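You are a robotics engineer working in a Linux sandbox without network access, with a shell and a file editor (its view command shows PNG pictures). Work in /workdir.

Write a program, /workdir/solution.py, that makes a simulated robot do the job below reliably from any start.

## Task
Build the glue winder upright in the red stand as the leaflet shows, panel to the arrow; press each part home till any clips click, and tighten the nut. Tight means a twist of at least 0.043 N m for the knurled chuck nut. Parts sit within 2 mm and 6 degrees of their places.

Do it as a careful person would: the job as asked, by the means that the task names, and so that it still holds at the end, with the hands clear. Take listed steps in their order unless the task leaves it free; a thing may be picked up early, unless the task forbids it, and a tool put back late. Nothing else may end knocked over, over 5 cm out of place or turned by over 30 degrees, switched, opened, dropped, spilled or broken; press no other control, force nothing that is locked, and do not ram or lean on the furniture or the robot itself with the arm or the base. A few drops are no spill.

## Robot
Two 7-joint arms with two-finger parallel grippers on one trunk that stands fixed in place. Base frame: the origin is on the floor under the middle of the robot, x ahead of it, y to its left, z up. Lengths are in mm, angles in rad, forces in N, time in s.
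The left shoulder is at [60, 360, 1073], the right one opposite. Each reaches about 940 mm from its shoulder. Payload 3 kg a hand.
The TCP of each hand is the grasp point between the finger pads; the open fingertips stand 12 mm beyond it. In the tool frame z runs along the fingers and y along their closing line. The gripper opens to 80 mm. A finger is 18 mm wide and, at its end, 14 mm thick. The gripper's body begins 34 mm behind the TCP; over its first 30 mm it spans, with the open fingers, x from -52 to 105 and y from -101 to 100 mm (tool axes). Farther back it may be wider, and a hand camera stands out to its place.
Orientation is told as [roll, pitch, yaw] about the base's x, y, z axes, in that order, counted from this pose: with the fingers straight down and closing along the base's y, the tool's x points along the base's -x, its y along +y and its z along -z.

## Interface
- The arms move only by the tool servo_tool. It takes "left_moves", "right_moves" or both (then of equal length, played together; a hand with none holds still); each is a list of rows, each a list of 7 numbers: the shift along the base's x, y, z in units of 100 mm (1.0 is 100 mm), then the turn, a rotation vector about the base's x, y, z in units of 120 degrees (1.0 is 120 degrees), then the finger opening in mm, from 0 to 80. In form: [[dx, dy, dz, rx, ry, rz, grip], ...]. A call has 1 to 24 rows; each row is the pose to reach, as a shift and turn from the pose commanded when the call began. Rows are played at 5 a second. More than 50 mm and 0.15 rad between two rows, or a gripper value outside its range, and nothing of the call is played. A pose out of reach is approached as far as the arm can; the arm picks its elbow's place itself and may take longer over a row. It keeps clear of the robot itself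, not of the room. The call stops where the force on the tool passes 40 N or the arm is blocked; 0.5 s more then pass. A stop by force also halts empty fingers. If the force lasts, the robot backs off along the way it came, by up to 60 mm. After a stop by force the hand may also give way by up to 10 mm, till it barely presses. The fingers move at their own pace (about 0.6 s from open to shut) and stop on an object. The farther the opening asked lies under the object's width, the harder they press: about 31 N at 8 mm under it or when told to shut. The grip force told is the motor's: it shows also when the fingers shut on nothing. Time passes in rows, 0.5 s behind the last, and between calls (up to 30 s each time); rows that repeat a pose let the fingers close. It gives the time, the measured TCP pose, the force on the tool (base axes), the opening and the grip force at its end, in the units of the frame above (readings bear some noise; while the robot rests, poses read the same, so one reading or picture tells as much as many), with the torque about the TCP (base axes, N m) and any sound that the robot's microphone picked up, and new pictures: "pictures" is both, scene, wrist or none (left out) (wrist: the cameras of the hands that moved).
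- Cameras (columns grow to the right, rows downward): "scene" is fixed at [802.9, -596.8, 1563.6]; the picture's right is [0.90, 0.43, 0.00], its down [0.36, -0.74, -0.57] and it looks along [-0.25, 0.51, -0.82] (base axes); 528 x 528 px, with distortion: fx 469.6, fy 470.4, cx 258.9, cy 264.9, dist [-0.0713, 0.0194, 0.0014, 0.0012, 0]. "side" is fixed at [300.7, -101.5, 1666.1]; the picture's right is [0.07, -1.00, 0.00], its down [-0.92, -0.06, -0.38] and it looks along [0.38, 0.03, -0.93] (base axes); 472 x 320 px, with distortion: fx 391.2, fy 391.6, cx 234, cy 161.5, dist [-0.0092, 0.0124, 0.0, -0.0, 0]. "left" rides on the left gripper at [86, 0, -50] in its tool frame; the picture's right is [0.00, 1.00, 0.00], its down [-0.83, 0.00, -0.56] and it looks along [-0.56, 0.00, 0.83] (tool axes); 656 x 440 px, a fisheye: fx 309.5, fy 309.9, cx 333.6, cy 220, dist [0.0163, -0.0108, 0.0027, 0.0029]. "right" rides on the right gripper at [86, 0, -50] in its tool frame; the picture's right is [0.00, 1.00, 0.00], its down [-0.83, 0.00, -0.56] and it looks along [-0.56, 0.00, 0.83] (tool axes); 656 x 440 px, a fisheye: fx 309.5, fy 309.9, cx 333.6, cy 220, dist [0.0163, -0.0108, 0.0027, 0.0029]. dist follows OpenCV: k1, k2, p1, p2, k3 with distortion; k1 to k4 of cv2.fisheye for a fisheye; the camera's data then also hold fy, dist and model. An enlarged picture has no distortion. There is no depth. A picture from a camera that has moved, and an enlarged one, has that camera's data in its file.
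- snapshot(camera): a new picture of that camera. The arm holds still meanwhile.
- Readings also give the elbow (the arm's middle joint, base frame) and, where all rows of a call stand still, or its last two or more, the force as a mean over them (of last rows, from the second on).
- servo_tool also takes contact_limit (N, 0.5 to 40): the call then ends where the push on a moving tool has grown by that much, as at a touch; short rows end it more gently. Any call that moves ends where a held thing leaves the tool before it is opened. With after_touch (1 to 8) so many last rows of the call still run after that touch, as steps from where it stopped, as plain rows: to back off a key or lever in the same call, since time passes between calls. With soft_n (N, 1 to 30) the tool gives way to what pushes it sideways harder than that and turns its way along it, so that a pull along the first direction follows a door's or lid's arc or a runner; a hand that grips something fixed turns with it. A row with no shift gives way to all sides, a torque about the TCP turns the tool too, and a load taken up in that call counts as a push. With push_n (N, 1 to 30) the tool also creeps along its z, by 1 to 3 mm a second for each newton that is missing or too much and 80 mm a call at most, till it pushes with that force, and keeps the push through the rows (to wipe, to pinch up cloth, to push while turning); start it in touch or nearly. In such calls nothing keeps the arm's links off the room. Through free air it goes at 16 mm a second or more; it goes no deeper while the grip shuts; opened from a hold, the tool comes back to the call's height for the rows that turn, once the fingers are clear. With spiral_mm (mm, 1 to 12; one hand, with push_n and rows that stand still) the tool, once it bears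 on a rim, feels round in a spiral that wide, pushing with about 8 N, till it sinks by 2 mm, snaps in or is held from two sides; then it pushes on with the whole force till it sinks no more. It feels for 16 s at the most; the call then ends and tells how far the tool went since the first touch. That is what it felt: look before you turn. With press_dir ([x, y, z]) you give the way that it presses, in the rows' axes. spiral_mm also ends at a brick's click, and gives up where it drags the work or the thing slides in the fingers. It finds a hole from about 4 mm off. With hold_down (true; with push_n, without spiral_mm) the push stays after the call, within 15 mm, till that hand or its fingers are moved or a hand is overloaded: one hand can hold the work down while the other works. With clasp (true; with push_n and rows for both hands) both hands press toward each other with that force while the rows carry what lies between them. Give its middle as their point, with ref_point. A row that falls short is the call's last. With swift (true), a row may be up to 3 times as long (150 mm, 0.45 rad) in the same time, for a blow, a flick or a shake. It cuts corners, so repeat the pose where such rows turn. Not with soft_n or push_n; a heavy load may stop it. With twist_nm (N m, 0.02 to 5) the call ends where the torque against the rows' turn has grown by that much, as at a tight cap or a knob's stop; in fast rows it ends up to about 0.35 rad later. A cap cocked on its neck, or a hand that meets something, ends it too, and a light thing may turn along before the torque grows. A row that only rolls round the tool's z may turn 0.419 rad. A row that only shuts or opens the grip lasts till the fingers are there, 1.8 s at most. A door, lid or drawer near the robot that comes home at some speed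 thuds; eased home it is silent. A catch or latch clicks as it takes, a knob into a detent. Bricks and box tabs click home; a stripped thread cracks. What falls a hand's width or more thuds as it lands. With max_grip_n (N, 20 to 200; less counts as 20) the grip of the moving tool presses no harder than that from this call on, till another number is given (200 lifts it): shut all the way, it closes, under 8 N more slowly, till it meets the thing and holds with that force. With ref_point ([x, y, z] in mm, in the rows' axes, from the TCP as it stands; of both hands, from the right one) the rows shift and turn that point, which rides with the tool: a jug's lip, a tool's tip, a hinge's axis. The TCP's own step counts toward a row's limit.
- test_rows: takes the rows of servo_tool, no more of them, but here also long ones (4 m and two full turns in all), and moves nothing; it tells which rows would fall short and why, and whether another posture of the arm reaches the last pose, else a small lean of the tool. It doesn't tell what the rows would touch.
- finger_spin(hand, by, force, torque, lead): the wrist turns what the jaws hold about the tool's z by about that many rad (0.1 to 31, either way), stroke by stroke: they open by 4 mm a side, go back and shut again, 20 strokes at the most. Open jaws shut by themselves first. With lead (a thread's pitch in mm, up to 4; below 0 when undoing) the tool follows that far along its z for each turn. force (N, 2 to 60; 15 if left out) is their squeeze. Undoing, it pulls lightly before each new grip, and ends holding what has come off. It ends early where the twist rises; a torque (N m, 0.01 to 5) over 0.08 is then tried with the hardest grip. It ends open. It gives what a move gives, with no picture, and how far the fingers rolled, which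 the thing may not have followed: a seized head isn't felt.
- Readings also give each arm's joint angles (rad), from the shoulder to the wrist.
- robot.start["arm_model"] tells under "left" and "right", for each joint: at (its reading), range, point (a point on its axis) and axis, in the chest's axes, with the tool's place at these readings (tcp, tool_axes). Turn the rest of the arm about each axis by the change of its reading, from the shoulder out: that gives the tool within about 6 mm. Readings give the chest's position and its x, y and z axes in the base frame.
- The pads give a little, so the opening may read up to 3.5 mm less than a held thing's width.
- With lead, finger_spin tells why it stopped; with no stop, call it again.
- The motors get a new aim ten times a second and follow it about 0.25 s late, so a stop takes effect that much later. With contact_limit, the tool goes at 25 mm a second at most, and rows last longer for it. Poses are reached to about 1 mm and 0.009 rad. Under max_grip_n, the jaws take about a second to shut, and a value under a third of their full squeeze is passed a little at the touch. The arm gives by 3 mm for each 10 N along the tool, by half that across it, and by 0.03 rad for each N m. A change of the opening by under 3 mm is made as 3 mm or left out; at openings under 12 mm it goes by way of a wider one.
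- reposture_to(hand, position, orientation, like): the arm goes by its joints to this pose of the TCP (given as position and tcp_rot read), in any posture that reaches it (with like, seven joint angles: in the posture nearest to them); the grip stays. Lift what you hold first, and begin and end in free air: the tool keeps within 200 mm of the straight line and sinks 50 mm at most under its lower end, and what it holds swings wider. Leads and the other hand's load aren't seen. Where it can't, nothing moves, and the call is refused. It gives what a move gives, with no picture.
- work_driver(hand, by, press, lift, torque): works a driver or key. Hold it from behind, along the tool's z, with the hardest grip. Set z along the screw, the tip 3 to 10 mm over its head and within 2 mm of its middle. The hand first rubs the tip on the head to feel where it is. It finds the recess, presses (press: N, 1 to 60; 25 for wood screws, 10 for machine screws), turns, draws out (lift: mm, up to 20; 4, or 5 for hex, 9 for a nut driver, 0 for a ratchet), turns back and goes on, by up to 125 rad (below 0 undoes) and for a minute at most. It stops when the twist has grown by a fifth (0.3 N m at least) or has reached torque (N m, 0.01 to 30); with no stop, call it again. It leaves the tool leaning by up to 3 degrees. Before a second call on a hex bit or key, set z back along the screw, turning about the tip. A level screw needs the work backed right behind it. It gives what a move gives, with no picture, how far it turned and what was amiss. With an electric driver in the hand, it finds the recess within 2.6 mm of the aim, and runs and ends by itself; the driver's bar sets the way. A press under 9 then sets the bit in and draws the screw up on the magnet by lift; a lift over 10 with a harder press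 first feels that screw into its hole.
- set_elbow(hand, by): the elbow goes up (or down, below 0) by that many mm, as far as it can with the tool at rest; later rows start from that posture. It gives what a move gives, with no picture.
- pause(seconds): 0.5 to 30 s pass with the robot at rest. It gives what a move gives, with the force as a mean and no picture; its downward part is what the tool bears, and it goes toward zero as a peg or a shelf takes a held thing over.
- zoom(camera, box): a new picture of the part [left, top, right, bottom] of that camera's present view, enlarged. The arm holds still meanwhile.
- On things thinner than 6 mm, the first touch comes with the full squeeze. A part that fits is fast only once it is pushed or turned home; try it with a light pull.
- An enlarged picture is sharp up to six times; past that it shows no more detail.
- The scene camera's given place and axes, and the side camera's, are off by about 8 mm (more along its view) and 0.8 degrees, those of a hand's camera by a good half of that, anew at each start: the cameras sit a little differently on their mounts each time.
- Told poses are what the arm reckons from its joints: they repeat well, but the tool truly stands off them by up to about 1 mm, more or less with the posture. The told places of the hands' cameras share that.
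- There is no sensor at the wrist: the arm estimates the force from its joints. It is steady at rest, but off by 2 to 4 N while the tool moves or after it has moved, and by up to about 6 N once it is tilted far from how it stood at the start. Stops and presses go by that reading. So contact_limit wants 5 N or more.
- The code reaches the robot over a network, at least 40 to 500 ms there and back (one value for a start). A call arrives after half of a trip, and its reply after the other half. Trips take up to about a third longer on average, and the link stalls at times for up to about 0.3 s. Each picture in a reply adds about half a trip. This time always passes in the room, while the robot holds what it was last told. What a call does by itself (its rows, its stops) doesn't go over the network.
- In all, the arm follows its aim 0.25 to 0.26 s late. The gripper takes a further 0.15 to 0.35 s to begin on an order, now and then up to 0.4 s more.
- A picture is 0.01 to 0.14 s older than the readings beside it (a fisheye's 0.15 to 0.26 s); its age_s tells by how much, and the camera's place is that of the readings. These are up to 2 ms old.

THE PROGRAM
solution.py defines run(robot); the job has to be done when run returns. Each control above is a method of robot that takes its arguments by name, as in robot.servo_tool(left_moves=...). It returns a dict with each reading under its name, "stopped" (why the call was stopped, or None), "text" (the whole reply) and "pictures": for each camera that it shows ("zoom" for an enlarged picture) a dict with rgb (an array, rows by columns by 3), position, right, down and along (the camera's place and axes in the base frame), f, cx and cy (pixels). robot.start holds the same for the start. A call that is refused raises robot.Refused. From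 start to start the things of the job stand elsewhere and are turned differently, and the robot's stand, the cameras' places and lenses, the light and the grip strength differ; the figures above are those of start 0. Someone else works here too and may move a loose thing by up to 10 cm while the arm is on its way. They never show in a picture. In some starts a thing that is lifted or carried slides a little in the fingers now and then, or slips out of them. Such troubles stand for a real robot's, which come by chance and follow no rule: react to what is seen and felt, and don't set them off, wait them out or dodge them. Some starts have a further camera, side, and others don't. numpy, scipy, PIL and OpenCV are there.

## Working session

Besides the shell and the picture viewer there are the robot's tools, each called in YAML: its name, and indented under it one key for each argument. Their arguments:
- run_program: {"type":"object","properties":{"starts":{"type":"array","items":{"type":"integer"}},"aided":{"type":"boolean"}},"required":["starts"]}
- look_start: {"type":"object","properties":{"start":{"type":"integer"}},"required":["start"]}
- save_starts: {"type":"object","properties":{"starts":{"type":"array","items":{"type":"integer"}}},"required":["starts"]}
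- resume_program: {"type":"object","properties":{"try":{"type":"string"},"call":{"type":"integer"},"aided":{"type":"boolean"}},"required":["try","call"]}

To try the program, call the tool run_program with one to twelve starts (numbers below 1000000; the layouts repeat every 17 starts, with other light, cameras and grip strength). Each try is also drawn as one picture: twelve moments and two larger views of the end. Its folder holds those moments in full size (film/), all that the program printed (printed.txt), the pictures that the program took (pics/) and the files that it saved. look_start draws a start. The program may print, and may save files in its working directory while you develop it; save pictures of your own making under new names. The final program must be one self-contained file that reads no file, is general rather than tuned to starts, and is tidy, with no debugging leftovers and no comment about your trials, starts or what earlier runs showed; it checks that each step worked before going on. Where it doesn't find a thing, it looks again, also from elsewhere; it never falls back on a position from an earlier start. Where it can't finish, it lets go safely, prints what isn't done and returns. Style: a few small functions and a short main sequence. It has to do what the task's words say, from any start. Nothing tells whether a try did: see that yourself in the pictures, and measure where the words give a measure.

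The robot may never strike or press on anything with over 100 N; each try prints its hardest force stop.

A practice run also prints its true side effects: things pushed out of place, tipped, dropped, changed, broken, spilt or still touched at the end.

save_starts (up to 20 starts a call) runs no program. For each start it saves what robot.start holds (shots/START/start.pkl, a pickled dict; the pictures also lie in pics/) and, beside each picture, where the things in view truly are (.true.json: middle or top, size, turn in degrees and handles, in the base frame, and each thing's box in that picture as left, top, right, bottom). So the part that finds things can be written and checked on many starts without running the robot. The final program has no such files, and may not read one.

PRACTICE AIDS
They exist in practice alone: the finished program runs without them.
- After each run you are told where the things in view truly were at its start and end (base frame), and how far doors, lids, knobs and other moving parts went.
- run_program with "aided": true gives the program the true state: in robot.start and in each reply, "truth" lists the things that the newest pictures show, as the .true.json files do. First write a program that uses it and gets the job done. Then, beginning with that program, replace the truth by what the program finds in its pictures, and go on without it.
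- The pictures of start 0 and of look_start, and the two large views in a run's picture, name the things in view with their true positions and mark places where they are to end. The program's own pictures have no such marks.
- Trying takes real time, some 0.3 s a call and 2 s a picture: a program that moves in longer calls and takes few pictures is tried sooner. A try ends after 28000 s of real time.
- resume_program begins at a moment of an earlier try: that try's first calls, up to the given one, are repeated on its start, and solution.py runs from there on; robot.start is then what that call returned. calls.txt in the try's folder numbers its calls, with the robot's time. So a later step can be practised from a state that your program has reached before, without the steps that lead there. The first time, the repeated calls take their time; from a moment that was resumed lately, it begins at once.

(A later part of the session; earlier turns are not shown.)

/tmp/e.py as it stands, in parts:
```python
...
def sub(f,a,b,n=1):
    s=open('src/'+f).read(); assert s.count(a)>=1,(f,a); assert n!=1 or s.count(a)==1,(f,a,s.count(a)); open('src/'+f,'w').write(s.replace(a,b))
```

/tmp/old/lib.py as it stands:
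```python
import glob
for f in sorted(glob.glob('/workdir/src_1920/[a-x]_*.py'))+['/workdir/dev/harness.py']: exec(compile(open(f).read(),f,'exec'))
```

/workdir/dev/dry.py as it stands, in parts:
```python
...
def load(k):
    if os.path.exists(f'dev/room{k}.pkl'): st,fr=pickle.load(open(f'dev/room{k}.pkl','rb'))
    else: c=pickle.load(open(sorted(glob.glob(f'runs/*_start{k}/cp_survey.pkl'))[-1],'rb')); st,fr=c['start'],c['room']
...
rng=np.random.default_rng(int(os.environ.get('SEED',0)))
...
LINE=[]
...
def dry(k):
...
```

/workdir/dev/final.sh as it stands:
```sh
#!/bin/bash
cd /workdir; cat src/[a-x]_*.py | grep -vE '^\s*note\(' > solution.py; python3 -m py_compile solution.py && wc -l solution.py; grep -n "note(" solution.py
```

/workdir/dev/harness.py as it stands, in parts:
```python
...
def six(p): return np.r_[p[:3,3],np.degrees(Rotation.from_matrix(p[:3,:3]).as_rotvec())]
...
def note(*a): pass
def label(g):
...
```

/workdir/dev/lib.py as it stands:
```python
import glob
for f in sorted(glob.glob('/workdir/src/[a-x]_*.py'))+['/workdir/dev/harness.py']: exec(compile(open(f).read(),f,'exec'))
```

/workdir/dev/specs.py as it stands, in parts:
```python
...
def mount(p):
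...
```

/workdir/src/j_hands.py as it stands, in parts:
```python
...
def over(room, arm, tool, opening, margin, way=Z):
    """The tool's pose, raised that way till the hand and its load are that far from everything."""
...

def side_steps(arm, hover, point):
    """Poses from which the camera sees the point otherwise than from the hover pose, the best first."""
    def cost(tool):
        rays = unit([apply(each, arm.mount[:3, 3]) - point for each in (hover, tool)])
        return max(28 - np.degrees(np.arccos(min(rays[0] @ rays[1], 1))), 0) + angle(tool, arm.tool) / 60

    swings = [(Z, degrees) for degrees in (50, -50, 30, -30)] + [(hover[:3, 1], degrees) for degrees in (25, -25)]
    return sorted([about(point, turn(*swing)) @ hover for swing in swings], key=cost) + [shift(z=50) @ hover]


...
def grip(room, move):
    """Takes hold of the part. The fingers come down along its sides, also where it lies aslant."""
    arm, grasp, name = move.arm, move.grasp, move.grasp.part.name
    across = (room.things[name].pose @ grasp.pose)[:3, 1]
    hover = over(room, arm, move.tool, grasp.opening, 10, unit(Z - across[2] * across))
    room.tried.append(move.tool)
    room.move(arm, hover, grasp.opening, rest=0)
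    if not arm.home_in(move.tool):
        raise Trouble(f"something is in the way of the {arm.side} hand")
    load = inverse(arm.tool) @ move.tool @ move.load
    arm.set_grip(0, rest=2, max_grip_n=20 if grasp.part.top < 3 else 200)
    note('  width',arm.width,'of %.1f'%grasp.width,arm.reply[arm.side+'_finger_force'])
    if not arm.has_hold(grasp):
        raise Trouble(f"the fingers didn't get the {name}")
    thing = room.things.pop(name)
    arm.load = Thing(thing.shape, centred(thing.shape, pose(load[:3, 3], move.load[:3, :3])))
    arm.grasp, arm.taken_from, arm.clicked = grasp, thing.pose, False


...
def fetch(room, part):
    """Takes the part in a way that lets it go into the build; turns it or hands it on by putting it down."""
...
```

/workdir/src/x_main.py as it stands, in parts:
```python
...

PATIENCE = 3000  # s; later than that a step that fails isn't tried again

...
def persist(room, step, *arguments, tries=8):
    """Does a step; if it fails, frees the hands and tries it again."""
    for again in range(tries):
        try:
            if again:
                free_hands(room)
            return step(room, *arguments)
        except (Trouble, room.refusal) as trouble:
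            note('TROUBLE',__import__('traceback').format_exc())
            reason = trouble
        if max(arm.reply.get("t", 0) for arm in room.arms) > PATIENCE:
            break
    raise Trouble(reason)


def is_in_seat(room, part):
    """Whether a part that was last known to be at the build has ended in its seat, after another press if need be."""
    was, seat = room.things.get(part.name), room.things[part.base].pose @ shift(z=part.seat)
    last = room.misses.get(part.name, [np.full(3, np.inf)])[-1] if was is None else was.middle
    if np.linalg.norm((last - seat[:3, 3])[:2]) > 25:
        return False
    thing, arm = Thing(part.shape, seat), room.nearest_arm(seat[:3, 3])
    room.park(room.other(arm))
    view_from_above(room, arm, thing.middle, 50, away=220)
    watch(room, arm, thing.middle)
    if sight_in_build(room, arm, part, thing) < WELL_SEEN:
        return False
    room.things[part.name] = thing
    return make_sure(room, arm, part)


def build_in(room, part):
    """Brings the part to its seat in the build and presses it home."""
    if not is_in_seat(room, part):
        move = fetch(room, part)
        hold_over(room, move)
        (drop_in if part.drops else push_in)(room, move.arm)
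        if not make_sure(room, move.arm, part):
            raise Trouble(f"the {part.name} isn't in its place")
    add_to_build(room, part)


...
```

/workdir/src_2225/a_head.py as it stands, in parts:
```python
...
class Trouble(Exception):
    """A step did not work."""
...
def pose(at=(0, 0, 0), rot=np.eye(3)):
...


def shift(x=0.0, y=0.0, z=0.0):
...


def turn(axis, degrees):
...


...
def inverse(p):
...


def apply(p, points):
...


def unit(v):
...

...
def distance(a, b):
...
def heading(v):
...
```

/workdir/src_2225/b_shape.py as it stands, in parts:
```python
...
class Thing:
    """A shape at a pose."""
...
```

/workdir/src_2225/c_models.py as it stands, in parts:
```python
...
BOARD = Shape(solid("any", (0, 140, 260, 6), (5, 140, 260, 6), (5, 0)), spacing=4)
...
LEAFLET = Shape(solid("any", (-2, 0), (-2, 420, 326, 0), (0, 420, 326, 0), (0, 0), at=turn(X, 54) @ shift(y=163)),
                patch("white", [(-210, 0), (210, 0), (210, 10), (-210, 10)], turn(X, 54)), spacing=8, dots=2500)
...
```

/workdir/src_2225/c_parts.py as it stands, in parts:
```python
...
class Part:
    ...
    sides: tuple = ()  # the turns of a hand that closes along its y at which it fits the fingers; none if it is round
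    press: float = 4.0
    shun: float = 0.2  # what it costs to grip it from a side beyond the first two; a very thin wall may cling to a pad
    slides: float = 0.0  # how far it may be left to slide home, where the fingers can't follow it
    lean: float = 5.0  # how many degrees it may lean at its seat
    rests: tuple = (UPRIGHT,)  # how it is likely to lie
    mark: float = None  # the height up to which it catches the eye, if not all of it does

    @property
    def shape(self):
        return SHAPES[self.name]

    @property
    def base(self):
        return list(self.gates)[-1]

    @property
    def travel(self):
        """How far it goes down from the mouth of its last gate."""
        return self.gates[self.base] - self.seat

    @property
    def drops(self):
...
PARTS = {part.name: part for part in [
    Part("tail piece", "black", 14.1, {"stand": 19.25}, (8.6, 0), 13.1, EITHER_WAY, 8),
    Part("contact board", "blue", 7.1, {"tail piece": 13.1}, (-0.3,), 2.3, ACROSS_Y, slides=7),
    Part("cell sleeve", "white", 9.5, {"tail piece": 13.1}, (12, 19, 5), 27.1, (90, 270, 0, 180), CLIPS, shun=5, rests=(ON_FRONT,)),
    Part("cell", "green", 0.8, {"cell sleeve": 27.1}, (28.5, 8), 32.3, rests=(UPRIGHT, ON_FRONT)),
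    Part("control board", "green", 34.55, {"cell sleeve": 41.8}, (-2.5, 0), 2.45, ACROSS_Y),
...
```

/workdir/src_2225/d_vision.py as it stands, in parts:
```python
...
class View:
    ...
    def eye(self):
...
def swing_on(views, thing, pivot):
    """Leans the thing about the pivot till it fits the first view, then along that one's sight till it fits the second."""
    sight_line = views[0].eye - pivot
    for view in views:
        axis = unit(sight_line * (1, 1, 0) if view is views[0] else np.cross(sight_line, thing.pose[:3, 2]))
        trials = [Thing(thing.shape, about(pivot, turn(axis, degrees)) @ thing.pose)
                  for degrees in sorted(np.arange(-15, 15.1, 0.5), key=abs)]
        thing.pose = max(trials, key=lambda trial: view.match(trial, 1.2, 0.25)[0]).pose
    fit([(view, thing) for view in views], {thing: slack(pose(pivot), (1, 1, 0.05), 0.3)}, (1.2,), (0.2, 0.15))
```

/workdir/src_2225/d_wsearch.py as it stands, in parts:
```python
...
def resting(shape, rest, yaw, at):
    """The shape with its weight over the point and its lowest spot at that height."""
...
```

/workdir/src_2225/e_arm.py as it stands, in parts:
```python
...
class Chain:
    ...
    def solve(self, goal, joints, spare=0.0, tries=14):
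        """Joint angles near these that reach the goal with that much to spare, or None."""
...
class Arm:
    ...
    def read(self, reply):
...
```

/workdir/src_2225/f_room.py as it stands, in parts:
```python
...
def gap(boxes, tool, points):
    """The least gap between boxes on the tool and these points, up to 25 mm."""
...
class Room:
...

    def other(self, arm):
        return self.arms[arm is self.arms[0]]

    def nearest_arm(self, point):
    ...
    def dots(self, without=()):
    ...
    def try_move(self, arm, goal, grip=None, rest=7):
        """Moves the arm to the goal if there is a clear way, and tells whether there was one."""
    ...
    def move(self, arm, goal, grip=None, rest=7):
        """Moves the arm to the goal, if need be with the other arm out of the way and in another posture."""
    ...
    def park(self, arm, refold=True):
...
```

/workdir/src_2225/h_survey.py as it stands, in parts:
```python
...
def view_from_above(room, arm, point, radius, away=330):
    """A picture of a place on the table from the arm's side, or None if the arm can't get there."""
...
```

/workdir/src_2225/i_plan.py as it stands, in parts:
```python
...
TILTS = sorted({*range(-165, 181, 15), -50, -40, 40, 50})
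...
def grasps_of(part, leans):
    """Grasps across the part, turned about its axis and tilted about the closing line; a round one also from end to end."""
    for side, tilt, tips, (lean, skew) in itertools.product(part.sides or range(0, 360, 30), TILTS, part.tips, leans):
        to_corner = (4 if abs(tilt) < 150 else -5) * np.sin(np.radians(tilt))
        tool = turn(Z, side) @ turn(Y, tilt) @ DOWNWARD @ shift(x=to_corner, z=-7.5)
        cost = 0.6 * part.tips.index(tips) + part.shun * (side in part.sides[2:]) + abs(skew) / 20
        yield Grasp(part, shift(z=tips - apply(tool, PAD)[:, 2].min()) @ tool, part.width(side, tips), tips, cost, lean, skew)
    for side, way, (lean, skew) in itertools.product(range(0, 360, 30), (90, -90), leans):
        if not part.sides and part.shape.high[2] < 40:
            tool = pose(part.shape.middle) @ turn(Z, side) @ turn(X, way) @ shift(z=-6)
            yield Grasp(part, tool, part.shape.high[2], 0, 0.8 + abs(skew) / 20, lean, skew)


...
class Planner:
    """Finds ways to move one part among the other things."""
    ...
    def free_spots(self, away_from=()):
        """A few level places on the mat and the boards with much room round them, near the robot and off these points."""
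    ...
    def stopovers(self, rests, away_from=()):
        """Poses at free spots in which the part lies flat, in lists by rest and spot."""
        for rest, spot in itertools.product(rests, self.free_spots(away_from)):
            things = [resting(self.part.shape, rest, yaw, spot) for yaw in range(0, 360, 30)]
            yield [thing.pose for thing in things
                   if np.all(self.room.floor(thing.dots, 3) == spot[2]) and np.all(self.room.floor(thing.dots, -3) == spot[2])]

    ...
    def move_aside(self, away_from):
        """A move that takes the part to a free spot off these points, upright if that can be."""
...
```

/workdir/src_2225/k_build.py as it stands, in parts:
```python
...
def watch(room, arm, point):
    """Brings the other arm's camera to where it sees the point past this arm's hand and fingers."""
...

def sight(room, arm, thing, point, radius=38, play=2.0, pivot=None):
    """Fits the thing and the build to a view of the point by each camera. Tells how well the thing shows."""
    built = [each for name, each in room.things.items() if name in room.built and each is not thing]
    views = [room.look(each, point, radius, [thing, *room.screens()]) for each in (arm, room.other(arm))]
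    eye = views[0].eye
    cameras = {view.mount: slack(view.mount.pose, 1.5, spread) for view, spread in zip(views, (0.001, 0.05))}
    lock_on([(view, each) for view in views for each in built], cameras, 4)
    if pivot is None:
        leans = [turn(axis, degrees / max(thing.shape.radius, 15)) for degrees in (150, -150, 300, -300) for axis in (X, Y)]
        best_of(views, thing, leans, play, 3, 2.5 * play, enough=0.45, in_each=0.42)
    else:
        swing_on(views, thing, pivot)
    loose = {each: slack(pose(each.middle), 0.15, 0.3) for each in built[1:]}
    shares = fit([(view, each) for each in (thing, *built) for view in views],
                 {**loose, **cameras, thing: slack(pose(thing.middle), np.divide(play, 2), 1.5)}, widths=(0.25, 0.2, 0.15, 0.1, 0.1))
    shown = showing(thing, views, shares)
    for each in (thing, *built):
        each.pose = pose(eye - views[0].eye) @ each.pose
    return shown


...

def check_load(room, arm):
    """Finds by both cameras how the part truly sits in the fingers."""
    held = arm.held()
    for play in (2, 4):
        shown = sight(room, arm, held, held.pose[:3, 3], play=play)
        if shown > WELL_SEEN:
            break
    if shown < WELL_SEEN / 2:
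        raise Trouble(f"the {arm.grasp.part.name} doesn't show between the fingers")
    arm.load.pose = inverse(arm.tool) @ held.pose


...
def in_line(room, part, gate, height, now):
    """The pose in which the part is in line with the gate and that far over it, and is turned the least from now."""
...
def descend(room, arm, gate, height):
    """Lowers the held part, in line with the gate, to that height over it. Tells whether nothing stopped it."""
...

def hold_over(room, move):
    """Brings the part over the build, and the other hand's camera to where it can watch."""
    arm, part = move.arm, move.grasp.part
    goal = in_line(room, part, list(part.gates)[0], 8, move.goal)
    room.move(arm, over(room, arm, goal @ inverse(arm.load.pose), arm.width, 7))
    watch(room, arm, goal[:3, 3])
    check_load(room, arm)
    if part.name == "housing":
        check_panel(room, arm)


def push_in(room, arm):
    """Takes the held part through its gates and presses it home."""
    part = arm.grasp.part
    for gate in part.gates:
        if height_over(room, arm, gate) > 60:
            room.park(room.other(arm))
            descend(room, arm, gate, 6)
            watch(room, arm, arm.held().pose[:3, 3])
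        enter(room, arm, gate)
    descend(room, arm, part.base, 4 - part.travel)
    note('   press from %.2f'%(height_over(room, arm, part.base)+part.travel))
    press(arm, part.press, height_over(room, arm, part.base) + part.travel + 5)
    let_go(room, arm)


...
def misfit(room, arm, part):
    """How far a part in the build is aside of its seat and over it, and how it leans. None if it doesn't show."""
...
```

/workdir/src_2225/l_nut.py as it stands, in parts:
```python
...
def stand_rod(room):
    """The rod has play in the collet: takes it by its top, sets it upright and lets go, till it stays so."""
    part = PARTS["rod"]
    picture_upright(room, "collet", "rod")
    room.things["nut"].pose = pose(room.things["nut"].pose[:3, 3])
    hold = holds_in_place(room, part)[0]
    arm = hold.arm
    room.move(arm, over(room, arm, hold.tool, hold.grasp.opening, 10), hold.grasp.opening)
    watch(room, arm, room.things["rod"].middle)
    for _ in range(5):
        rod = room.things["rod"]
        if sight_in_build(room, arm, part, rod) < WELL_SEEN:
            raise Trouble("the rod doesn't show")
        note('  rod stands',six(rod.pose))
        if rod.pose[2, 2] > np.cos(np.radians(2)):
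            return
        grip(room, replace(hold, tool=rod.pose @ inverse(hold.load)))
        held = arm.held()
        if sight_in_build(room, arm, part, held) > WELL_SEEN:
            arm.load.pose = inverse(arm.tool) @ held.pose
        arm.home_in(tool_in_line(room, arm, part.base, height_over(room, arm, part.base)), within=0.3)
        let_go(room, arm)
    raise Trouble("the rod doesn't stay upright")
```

```bash
cd /workdir; python3 - <<'E'
exec(open('/tmp/e.py').read())
# boards
sub('i_plan.py','''    for side, tilt, tips, (lean, skew) in itertools.product(part.sides or range(0, 360, 30), TILTS, part.tips, leans):
''','''    leans = [(lean, skew) for lean, skew in leans if not (lean and part.is_thin)]
    for side, tilt, tips, (lean, skew) in itertools.product(part.sides or range(0, 360, 30), TILTS, part.tips, leans):
''')
sub('i_plan.py','''        """Poses at free spots in which the part lies flat, in lists by rest and spot."""
        for rest, spot in itertools.product(rests, self.free_spots(away_from)):
            things = [resting(self.part.shape, rest, yaw, spot) for yaw in range(0, 360, 30)]
''','''        """Poses at free spots in which the part lies flat, in lists by rest and spot. They leave room for fingertips under it."""
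        lift = max(0.6 - self.part.tips[0], 0) * Z
        for rest, spot in itertools.product(rests, self.free_spots(away_from)):
            things = [resting(self.part.shape, rest, yaw, spot + lift) for yaw in range(0, 360, 30)]
''')
sub('c_parts.py','''    @property
    def has_clips(self):''','''    @property
    def is_thin(self):
        """Whether a hard or slanting grip would tip it up."""
        return self.top < 3

    @property
    def has_clips(self):''')
sub('j_hands.py','max_grip_n=20 if grasp.part.top < 3 else 200','max_grip_n=20 if grasp.part.is_thin else 200')
# nut
sub('k_build.py','''def hold_over(room, move):
    """Brings the part over the build, and the other hand's camera to where it can watch."""
    arm, part = move.arm, move.grasp.part
    goal = in_line(room, part, list(part.gates)[0], 8, move.goal)
    room.move(arm, over(room, arm, goal @ inverse(arm.load.pose), arm.width, 7))
    watch(room, arm, goal[:3, 3])
''','''def hover(room, move):
    """The tool's pose in which the held part is just over its first gate."""
    goal = in_line(room, move.grasp.part, list(move.grasp.part.gates)[0], 8, move.goal)
    return over(room, move.arm, goal @ inverse(move.arm.load.pose), move.arm.width, 7)


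def check_rod(room, arm):
    """The rod is loose in the collet: draws the hand back from over it and finds how it leans now."""
    back = -unit(arm.aim[:3, 2] * (1, 1, 0))
    if any(room.try_move(arm, pose(away * back + 10 * Z) @ arm.aim) for away in (90, 60, 40)):
        watch(room, arm, room.things["rod"].middle)
        misfit(room, arm, PARTS["rod"])


def hold_over(room, move):
    """Brings the part over the build, and the other hand's camera to where it can watch."""
    arm, part = move.arm, move.grasp.part
    room.move(arm, hover(room, move))
    if part.name == "nut":
        check_rod(room, arm)
        room.move(arm, hover(room, move))
    watch(room, arm, in_line(room, part, list(part.gates)[0], 8, move.goal)[:3, 3])
''')
sub('k_build.py','''            descend(room, arm, gate, 6)
            watch''','''            if not descend(room, arm, gate, 6):
                raise Trouble(f"the {part.name} doesn't slide down freely")
            watch''')
sub('l_nut.py','''        if rod.pose[2, 2] > np.cos(np.radians(2)):
''','''        aside = np.hypot(*apply(inverse(room.things["housing"].pose), rod.middle)[:2])
        if rod.pose[2, 2] > np.cos(np.radians(2)) and aside < 1.6:
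''')
sub('l_nut.py','''        note('  rod stands',six(rod.pose))
''','''        note('  rod stands',six(rod.pose),apply(inverse(room.things["housing"].pose), rod.middle))
''')
# patience
sub('x_main.py',"PATIENCE = 3000  # s; later than that a step that fails isn't tried again","PATIENCE = 600  # s; a step that has taken longer isn't tried again")
sub('x_main.py','''    for again in range(tries):
        try:''','''    began = room.time()
    for again in range(tries):
        try:''')
sub('x_main.py','''        if max(arm.reply.get("t", 0) for arm in room.arms) > PATIENCE:''','''        if room.time() > began + PATIENCE:''')
sub('f_room.py','''    def other(self, arm):''','''    def time(self):
        return max(arm.reply["t"] for arm in self.arms)

    def other(self, arm):''')
sub('j_hands.py','def side_steps(arm, hover, point):','def side_steps(arm, hover, point):')
E
grep -n "hover" src/*.py | cut -c1-120; grep -h "reposture" runs/046*/calls.txt | head -2; ls runs/046_start85 | grep -v "^d[0-9]\|^cp"; cat > /tmp/t8.py <<'E'
exec(open('dev/lib.py').read())
for f in sorted(glob.glob('runs/04[2-6]*/cp_stand_rod.pkl')):
    t=pickle.load(open(f,'rb'))['room']['things']; m=apply(t['rod'],47.1*Z)
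    print(f[5:17],*['%s %.2f'%(n,np.hypot(*apply(inverse(t[n]),m)[:2])) for n in ('stand','housing','nose piece')], '%.2f'%np.hypot(*(m-t['nose piece'][:3,3])[:2]),six(t['housing'])[3:5])
E
timeout 60 python3 /tmp/t8.py
```

```text
src/j_hands.py:23:def side_steps(arm, hover, point):
src/j_hands.py:24:    """Poses from which the camera sees the point otherwise than from the hover pose, the best first."
src/j_hands.py:26:        rays = unit([apply(each, arm.mount[:3, 3]) - point for each in (hover, tool)])
src/j_hands.py:29:    swings = [(Z, degrees) for degrees in (50, -50, 30, -30)] + [(hover[:3, 1], degrees) for degrees i
src/j_hands.py:30:    return sorted([about(point, turn(*swing)) @ hover for swing in swings], key=cost) + [shift(z=50) @
src/j_hands.py:70:    hover = over(room, arm, move.tool, opening, 12)
src/j_hands.py:71:    if not any(room.try_move(arm, over(room, arm, tool, opening, 12), opening) for tool in side_steps(
src/j_hands.py:72:        room.move(arm, shift(z=30) @ hover, opening)
src/j_hands.py:74:    room.move(arm, hover, opening)
src/j_hands.py:96:    hover = over(room, arm, move.tool, grasp.opening, 10, unit(Z - across[2] * across))
src/j_hands.py:98:    room.move(arm, hover, grasp.opening, rest=0)
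src/k_build.py:142:def hover(room, move):
src/k_build.py:159:    room.move(arm, hover(room, move))
src/k_build.py:162:        room.move(arm, hover(room, move))
478 1044.3 s reposture_to
343 707.2 s reposture_to
calls.txt
film
film.png
joints.txt
log.txt
pics
printed.txt
solution.py
tiles.pkl
042_start68/ stand 0.93 housing 1.66 nose piece 1.13 1.14 [0.12 0.4 ]
042_start70/ stand 1.32 housing 1.05 nose piece 1.42 1.32 [0.06 0.13]
042_start72/ stand 0.27 housing 0.60 nose piece 0.08 0.15 [-0.07  0.8 ]
043_start100 stand 0.04 housing 0.64 nose piece 0.65 0.83 [-0.02 -0.05]
043_start69/ stand 1.95 housing 2.04 nose piece 1.80 2.14 [-0.05 -0.08]
043_start77/ stand 1.28 housing 1.02 nose piece 0.89 1.10 [0.09 0.58]
043_start82/ stand 1.54 housing 1.69 nose piece 1.81 1.52 [0.25 0.05]
044_start109 stand 1.93 housing 1.57 nose piece 1.76 1.72 [-0.03 -0.15]
044_start76/ stand 1.30 housing 1.06 nose piece 1.25 1.08 [ 0.05 -0.01]
044_start78/ stand 0.89 housing 1.07 nose piece 1.09 0.94 [-0.04  0.11]
044_start88/ stand 1.29 housing 1.48 nose piece 1.33 1.26 [ 0.14 -0.03]
045_start80/ stand 1.20 housing 1.00 nose piece 1.19 0.77 [ 0.07 -0.01]
045_start84/ stand 1.07 housing 1.27 nose piece 1.21 1.29 [ 0.12 -0.03]
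045_start90/ stand 0.09 housing 0.54 nose piece 0.94 0.62 [-0.13  0.16]
045_start91/ stand 1.76 housing 1.36 nose piece 1.25 1.54 [0.07 0.1 ]
046_start74/ stand 0.69 housing 0.44 nose piece 0.68 0.50 [ 0.03 -0.14]
046_start85/ stand 0.83 housing 1.09 nose piece 1.28 1.36 [-0.09  0.11]
046_start87/ stand 0.54 housing 0.93 nose piece 0.58 0.80 [ 0.14 -0.03]
046_start98/ stand 1.84 housing 1.93 nose piece 1.78 1.69 [-0.02 -0.26]
```

```bash
cd /workdir; python3 - <<'E'
exec(open('/tmp/e.py').read())
sub('k_build.py','def hover(room, move):','def over_gate(room, move):')
sub('k_build.py','room.move(arm, hover(room, move))','room.move(arm, over_gate(room, move))',2)
sub('l_nut.py','''apply(inverse(room.things["housing"].pose), rod.middle)[:2])
        if rod.pose[2, 2] > np.cos(np.radians(2)) and aside < 1.6:''','''apply(inverse(room.things["stand"].pose), rod.middle)[:2])
        if rod.pose[2, 2] > np.cos(np.radians(2)) and aside < 1.55:''')
sub('d_vision.py','np.arange(-15, 15.1, 0.5), key=abs','np.arange(-18, 18.1, 0.5), key=abs')
sub('x_main.py','''            reason = trouble
''','''            reason = trouble
            print(f"At {room.time():.0f} s: {trouble}.")
''')
E
(timeout 110 python3 dev/dry.py 0 18 22 41 > /tmp/d1.txt 2>&1 & timeout 110 python3 dev/dry.py 23 26 33 37 > /tmp/d2.txt 2>&1 &
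bash dev/final.sh; awk 'length>132{print FNR": "$0}' solution.py; python3 - <<'E'
import ast,re
s=open('/workdir/solution.py').read(); t=ast.parse(s)
names=[n.name for n in ast.walk(t) if isinstance(n,(ast.FunctionDef,ast.ClassDef))]+[x.id for n in t.body if isinstance(n,ast.Assign) for g in n.targets for x in ast.walk(g) if isinstance(x,ast.Name)]+['copy','itertools','dataclass','replace','cv2','cKDTree','Rotation']
print('unused',[n for n in set(names) if len(re.findall(r'\b'+n+r'\b',s))<2])
import builtins
g={}; exec(compile(s,'s','exec'),g)
loc={x.id for x in ast.walk(t) if isinstance(x,ast.Name) and isinstance(x.ctx,ast.Store)}|{a.arg for a in ast.walk(t) if isinstance(a,ast.arg)}|set(names)|{h.name for h in ast.walk(t) if isinstance(h,ast.ExceptHandler)}
print('undefined',{x.id for x in ast.walk(t) if isinstance(x,ast.Name) and x.id not in g and x.id not in loc and not hasattr(builtins,x.id)})
E
wait); cat /tmp/d1.txt /tmp/d2.txt | cut -c1-330 | sed 's/  */ /g'
```

```text
2151 solution.py
790:             step = upward + ease * (slopes.T @ np.linalg.solve(slopes * ease @ slopes.T + 1e-3 * np.eye(6), error - slopes @ upward))
875:         self.read(self.robot.reposture_to(hand=self.side, position=tool[:3, 3].tolist(), orientation=rot.tolist(), like=joints.tolist()))
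996:         return (self.on_table(thing.middle) and (behind < 0 or abs(along) > LEAFLET.high[0]) and -12 < thing.dots[:, 2].min() - self.table < 25
1188:     for name, shape, at in (("leaflet", LEAFLET, (-10, 195)), ("left board", BOARD, (-150, -15)), ("right board", BOARD, (155, -25))):
1415:                     cost = grasp.cost + verdict[0] + 5 * abs(tool[2, 1]) + 3 * tries + 3 / np.clip(gap(grasp.boxes, tool, self.fixtures), 0.5, 10)
1732:                  {**loose, **cameras, thing: slack(pose(thing.middle), np.divide(play, 2), 1.5)}, widths=(0.25, 0.2, 0.15, 0.1, 0.1))
unused []
undefined set()
0 L0 houg:r270/-90L0S-15>lay cele:l90/60 cell:l270/60 mott:l0/-15L16S0 houg:r270/-60>up chuy:r90/-90>lay chuy:r90/-60 nutt:r0/40 arcr120 | calls 376 sim 833 short 264 refold_for rep 1 cpu 34
18 L1 colt:r150/0>up chuy:r270/90>lay cele:l270/-50 beag:r0/15 houg:r90/90>lay houg:l90/60 chuy:l90/-45 nutt:r150/40 arcr120 | calls 367 sim 813 short 0 rep 0 cpu 28
22 L5 cele:l270/-45 houg:l270/-60 chuy:l90/-60 nutt:l60/15>up nutt:l30/45 (12s) arcl120 | calls 346 sim 766 short 0 rep 1 cpu 31
23 L6 cele:l270/-90>lay cele:l90/60 houg:l90/60 chuy:r90/-60 rodd:l330/-15 nutt:l90/40 arcl120 | calls 342 sim 765 short 245 refold_for rep 1 cpu 29
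26 L9 cele:l90/60 houg:l270/-105>lay houg:l270/-45 chuy:r270/60 nutt:l60/40 arcl120 | calls 349 sim 777 short 0 rep 0 cpu 27
33 L16 cele:r90/90>lay cele:r90/60 houg:r90/90>lay houg:r270/-60 chuy:r90/-90>lay chuy:r90/-50 nutt:r330/40 arcr120 | calls 386 sim 864 short 0 rep 0 cpu 30
```

```bash
cd /workdir; sed -n 41,90p dev/dry.py | cut -c1-260; python3 - <<'E'
exec(open('/tmp/e.py').read())
sub('e_arm.py','''            step = upward + ease * (slopes.T @ np.linalg.solve(slopes * ease @ slopes.T + 1e-3 * np.eye(6), error - slopes @ upward))
''','''            pull = np.linalg.solve(slopes * ease @ slopes.T + 1e-3 * np.eye(6), error - slopes @ upward)
            step = upward + ease * (slopes.T @ pull)
''')
sub('e_arm.py','''position=tool[:3, 3].tolist(), orientation=rot.tolist(), like=joints.tolist()))''','''position=tool[:3, 3].tolist(), orientation=rot.tolist(),
                                          like=joints.tolist()))''')
sub('f_room.py','''abs(along) > LEAFLET.high[0]) and -12 < thing.dots[:, 2].min() - self.table < 25
''','''abs(along) > LEAFLET.high[0])
                and -12 < thing.dots[:, 2].min() - self.table < 25
''')
sub('h_survey.py','''("left board", BOARD, (-150, -15)), ("right board"''','''("left board", BOARD, (-150, -15)),
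                            ("right board"''')
sub('i_plan.py','''                    cost = grasp.cost + verdict[0] + 5 * abs(tool[2, 1]) + 3 * tries + 3 / np.clip(gap(grasp.boxes, tool, self.fixtures), 0.5, 10)
''','''                    squeeze = 3 / np.clip(gap(grasp.boxes, tool, self.fixtures), 0.5, 10)
                    cost = grasp.cost + verdict[0] + 5 * abs(tool[2, 1]) + 3 * tries + squeeze
''')
sub('k_build.py','''np.divide(play, 2), 1.5)}, widths=''','''np.divide(play, 2), 1.5)},
                 widths=''')
E
sed -n 50,62p src/e_arm.py
```

```text
right_way_round=best_of=lambda views,thing,*a,**k: lock_on(0,[thing],0)
sight=lambda *a,**k:.6
def press(arm,force,depth): arm.go(path(arm.aim,shift(z=DEPTH-depth)@arm.aim))
_grip,_let=grip,let_go
LINE=[]
def grip(room,move):
    room.arms[0].robot.held[move.arm.side]=move.grasp.width-1; _grip(room,move)
    LINE.append('%s:%s%s%s'%(move.grasp.part.name[:3]+move.grasp.part.name[-1],move.arm.side[0],label(move.grasp),'' if move.last or move.goal is None else '>up' if move.goal[2,2]>.9 else '>lay'))
def let_go(room,arm): arm.robot.held[arm.side]=0; return _let(room,arm)
def note(*a):
    if os.environ.get('V'): print(*a)
_stroke=Spanner.stroke
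def stroke(s):
    _stroke(s)
    if not LINE[-1].startswith('arc'): LINE.append('arc%s%d'%(s.arm.side[0],s.length))
    return s.turned>THREAD
Spanner.stroke=stroke
LEAN=[0]
def sight_in_build(room,arm,part,thing):
    if part.name=='rod' and 'nut' in room.built and LEAN[0]: LEAN[0]=0; thing.pose=thing.pose@turn(Z,a:=rng.uniform(0,360))@turn(X,5.5)@turn(Z,-a)
    arm.clicked=part.has_clips and not os.environ.get('NOCLICK')
    return .6
_ms=make_sure
def make_sure(room,arm,part): arm.clicked=not os.environ.get('NOCLICK'); return _ms(room,arm,part)
def dry(k):
    R,room=load(k); LINE.clear(); t00=time.time(); fails=[]; LEAN[0]=1
    for n,step,a in [('clear',clear_round_stand,()),*[(n,build_in,(p,)) for n,p in PARTS.items()],('tighten',tighten,()),('stand_rod',stand_rod,()),('withdraw',withdraw,())]:
        t0=time.time()
        try:
            if a and n not in room.things: raise Trouble('missing')
            step(room,*a)
        except Trouble as e:
            fails.append(f'!! {n}: {e} '+'/'.join(f.name for f in traceback.extract_tb(e.__traceback__)[1:]))
            if os.environ.get('STOP'): globals().update(room=room,R=R); raise
            for x in room.arms: x.load=None; R.held.clear(); R.put(x.side,x.home,x.chain.reach(x.home)); x.read(R.o); x.aim=x.tool
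        if a:
            part=a[0]; room.things[n]=Thing(part.shape,room.things[part.base].pose@shift(z=part.seat))
            if n not in room.built: room.built.append(n)
            if n=='rod': room.things[n].pose=room.things[n].pose@turn(Z,b:=rng.uniform(0,360))@turn(X,7)@turn(Z,-b)
        if time.time()-t0>8: LINE.append('(%.0fs)'%(time.time()-t0))
    print(k,'L%d'%(int(k)%17),' '.join(l for l in LINE if os.environ.get('ALL') or not l.endswith('/0')),'| calls',R.calls,'sim %.0f'%(R.rows/5),'short',R.short,getattr(R,'where',''),'rep',getattr(R,'rep',0),'cpu %.0f'%(time.time()-t00),flush=True)
    for f in fails: print('     ',f,flush=True)
if __name__=='__main__':
    for k in sys.argv[1:]: dry(k)
        """Joint angles near these that reach the goal with that much to spare, or None."""
        low, high = self.low + spare, self.high - spare
        for _ in range(tries):
            tool, points, axes = self.forward(joints)
            error = np.r_[(goal[:3, 3] - tool[:3, 3]) / 300, rotvec(tool, goal)]
            if np.abs(error).max() < 0.004:
                return joints
            slopes = np.r_[np.cross(axes, tool[:3, 3] - points).T / 300, axes.T]
            ease = np.clip(np.minimum(joints - low, high - joints) / 0.5, 0.2, 1) ** 2
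            upward = np.eye(7)[2] * np.clip(-0.1 * joints[2], -0.03, 0.03) * (np.abs(error).max() > 0.03)
            pull = np.linalg.solve(slopes * ease @ slopes.T + 1e-3 * np.eye(6), error - slopes @ upward)
            step = upward + ease * (slopes.T @ pull)
            joints = np.clip(joints + step * min(1, 0.5 / np.abs(step).max()), low, high)
```

```bash
cd /workdir; cat > /tmp/t9.py <<'E'
import sys; args=sys.argv[1:]; sys.argv=sys.argv[:1]
exec(open('dev/dry.py').read().split("\nif __name__")[0])
_cr=check_rod
def check_rod(room,arm):
    a=arm.aim; c=arm.robot.calls; _cr(room,arm); o=room.other(arm)
    eye=apply(arm.tool,arm.mount[:3,3]); d=room.things['rod'].middle-eye
    LINE.append('back %.0f elev %.0f calls %d'%(distance(a,arm.aim),np.degrees(np.arcsin(-unit(d)[2])),arm.robot.calls-c))
for k in args:
    R,room=load(k); LINE.clear()
    try: print(k,'aside',[label(Planner(room,PARTS[n]).move_aside(()).grasp) for n in ('control board','contact board')],end=' ')
    except Trouble as e: print(k,e,end=' ')
    for m,p in PARTS.items():
        if m=='nut': break
        room.things[m]=Thing(p.shape,room.things[p.base].pose@shift(z=p.seat)); room.built.append(m)
    room.things['rod'].pose=room.things['rod'].pose@turn(Z,b:=rng.uniform(0,360))@turn(X,9)@turn(Z,-b)
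    try: build_in(room,PARTS['nut'])
    except Trouble as e: LINE.append(str(e))
    print(LINE,R.short,flush=True)
E
(timeout 45 python3 /tmp/t9.py 0 18 36 37 89 22 23 24 25 > /tmp/d1.txt 2>&1 & timeout 45 python3 /tmp/t9.py 26 78 96 80 98 82 100 84 > /tmp/d2.txt 2>&1; wait); cat /tmp/d1.txt /tmp/d2.txt; bash dev/final.sh; cp -r src src_2350
```

```text
0 aside ['180/0', '180/0'] ['nutt:r0/40', 'back 61 elev 81 calls 2'] 0
18 aside ['0/0', '0/0'] ['nutt:r150/40', 'back 61 elev 78 calls 2'] 0
36 aside ['180/0', '180/0'] ['nutt:r60/40', 'back 91 elev 70 calls 2'] 0
37 aside ['180/0', '180/0'] ['nutt:r210/40', 'back 0 elev 72 calls 0'] 0
89 aside ['180/0', '180/0'] ['nutt:l270/40', 'back 91 elev 73 calls 2'] 0
22 aside ['0/0', '0/0'] ['nutt:l60/0>up', 'nutt:l30/40', 'back 0 elev 76 calls 0'] 0
26 aside ['0/0', '0/0'] ['nutt:l60/40', 'back 61 elev 87 calls 2'] 0
78 aside ['180/0', '180/0'] ['nutt:r300/40', 'back 41 elev 83 calls 2'] 0
96 aside ['180/0', '180/0'] ['nutt:r210/40L-8S0', 'back 41 elev 81 calls 2'] 0
80 aside ['180/0', '180/0'] ['nutt:l240/45', 'back 91 elev 71 calls 2'] 0
98 aside ['180/0', '180/0'] ['nutt:l60/40', 'back 91 elev 73 calls 2'] 0
82 aside ['0/0', '0/0'] ['nutt:r30/40', 'back 91 elev 79 calls 3'] 0
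100 aside ['180/0', '180/0'] ['nutt:r330/40', 'back 0 elev 76 calls 0'] 0
2157 solution.py
```

```bash
cd /workdir; python3 - <<'E'
exec(open('/tmp/e.py').read())
s=open('src/k_build.py').read()
a=s.index('def over_gate'); b=s.index('    check_load(room, arm)\n    if part.name == "housing"')
s=s[:a]+'''def hold_over(room, move):
    """Brings the part over the build, and the other hand's camera to where it can watch."""
    arm, part = move.arm, move.grasp.part
    goal = in_line(room, part, list(part.gates)[0], 8, move.goal)
    room.move(arm, over(room, arm, goal @ inverse(arm.load.pose), arm.width, 7))
    watch(room, arm, goal[:3, 3])
'''+s[b:]
open('src/k_build.py','w').write(s)
sub('k_build.py','''def sight(room, arm, thing''','''def watch_with_both(room, point):
    """Brings both cameras to where they see the point, and gives the arm that is nearer to it."""
    arm = room.nearest_arm(point)
    room.park(room.other(arm))
    view_from_above(room, arm, point, 50, away=220)
    watch(room, arm, point)
    return arm


def sight(room, arm, thing''')
sub('x_main.py','''    thing, arm = Thing(part.shape, seat), room.nearest_arm(seat[:3, 3])
    room.park(room.other(arm))
    view_from_above(room, arm, thing.middle, 50, away=220)
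    watch(room, arm, thing.middle)
''','''    thing = Thing(part.shape, seat)
    arm = watch_with_both(room, thing.middle)
''')
sub('x_main.py','''        move = fetch(room, part)
''','''        if "rod" in part.gates:  # it is loose in the collet, and may have come to lean another way
            misfit(room, watch_with_both(room, room.things["rod"].middle), PARTS["rod"])
        move = fetch(room, part)
''')
s=open('/tmp/t9.py').read()
a=s.index('_cr=check_rod'); b=s.index('for k in args')
s=s[:a]+'''_cr=watch_with_both
def watch_with_both(room,p):
    arm=_cr(room,p); ds=[p-apply(a.tool,a.mount[:3,3]) for a in (arm,room.other(arm))]
    LINE.append(' '.join('d%.0f e%.0f'%(np.linalg.norm(d),np.degrees(np.arcsin(-unit(d)[2]))) for d in ds)+' az %.0f'%((heading(ds[0])-heading(ds[1])+180)%360-180)); return arm
'''+s[b:]
s=s.replace("    try: print(k,'aside'","    print(k,end=' ')\n    try: 0 and print(k,'aside'")
open('/tmp/t9.py','w').write(s)
E
(timeout 50 python3 /tmp/t9.py 0 18 36 37 89 23 24 25 22 > /tmp/d1.txt 2>&1 & timeout 50 python3 /tmp/t9.py 26 78 96 80 98 82 100 84 > /tmp/d2.txt 2>&1; wait); cat /tmp/d1.txt /tmp/d2.txt; bash dev/final.sh; rm -r src_2350; cp -r src src_2350
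```

```text
0 ['d220 e62 d400 e24 az 45', 'nutt:r0/40'] 0
18 ['d220 e62 d400 e24 az 45', 'nutt:r150/40'] 0
36 ['d220 e62 d400 e24 az 45', 'nutt:r60/40'] 0
37 ['d220 e62 d400 e24 az -45', 'nutt:r210/40'] 0
89 ['d220 e62 d400 e24 az -45', 'nutt:l270/40'] 0
23 ['d220 e62 d400 e24 az -45', 'nutt:l90/40'] 0
24 ['d220 e62 d400 e24 az 45', 'nutt:r180/40'] 0
25 ['d220 e62 d400 e24 az 45', 'nutt:r210/45'] 0
22 ['d220 e62 d400 e24 az -45', 'nutt:l60/0>up', 'nutt:l30/45'] 0
26 ['d220 e62 d400 e24 az -45', 'nutt:l60/40'] 0
78 ['d220 e62 d400 e24 az 45', 'nutt:r300/40'] 0
96 ['d220 e62 d400 e24 az -45', 'nutt:r210/40L-8S0'] 0
80 ['d220 e62 d400 e24 az 45', 'nutt:l240/45'] 0
98 ['d220 e62 d400 e24 az -45', 'nutt:l60/40'] 0
82 ['d220 e62 d400 e24 az 45', 'nutt:r30/40'] 0
100 ['d220 e62 d400 e24 az 45', 'nutt:r330/40'] 0
84 ['d220 e62 d400 e24 az 45', 'nutt:r90/40'] 0
2150 solution.py
```

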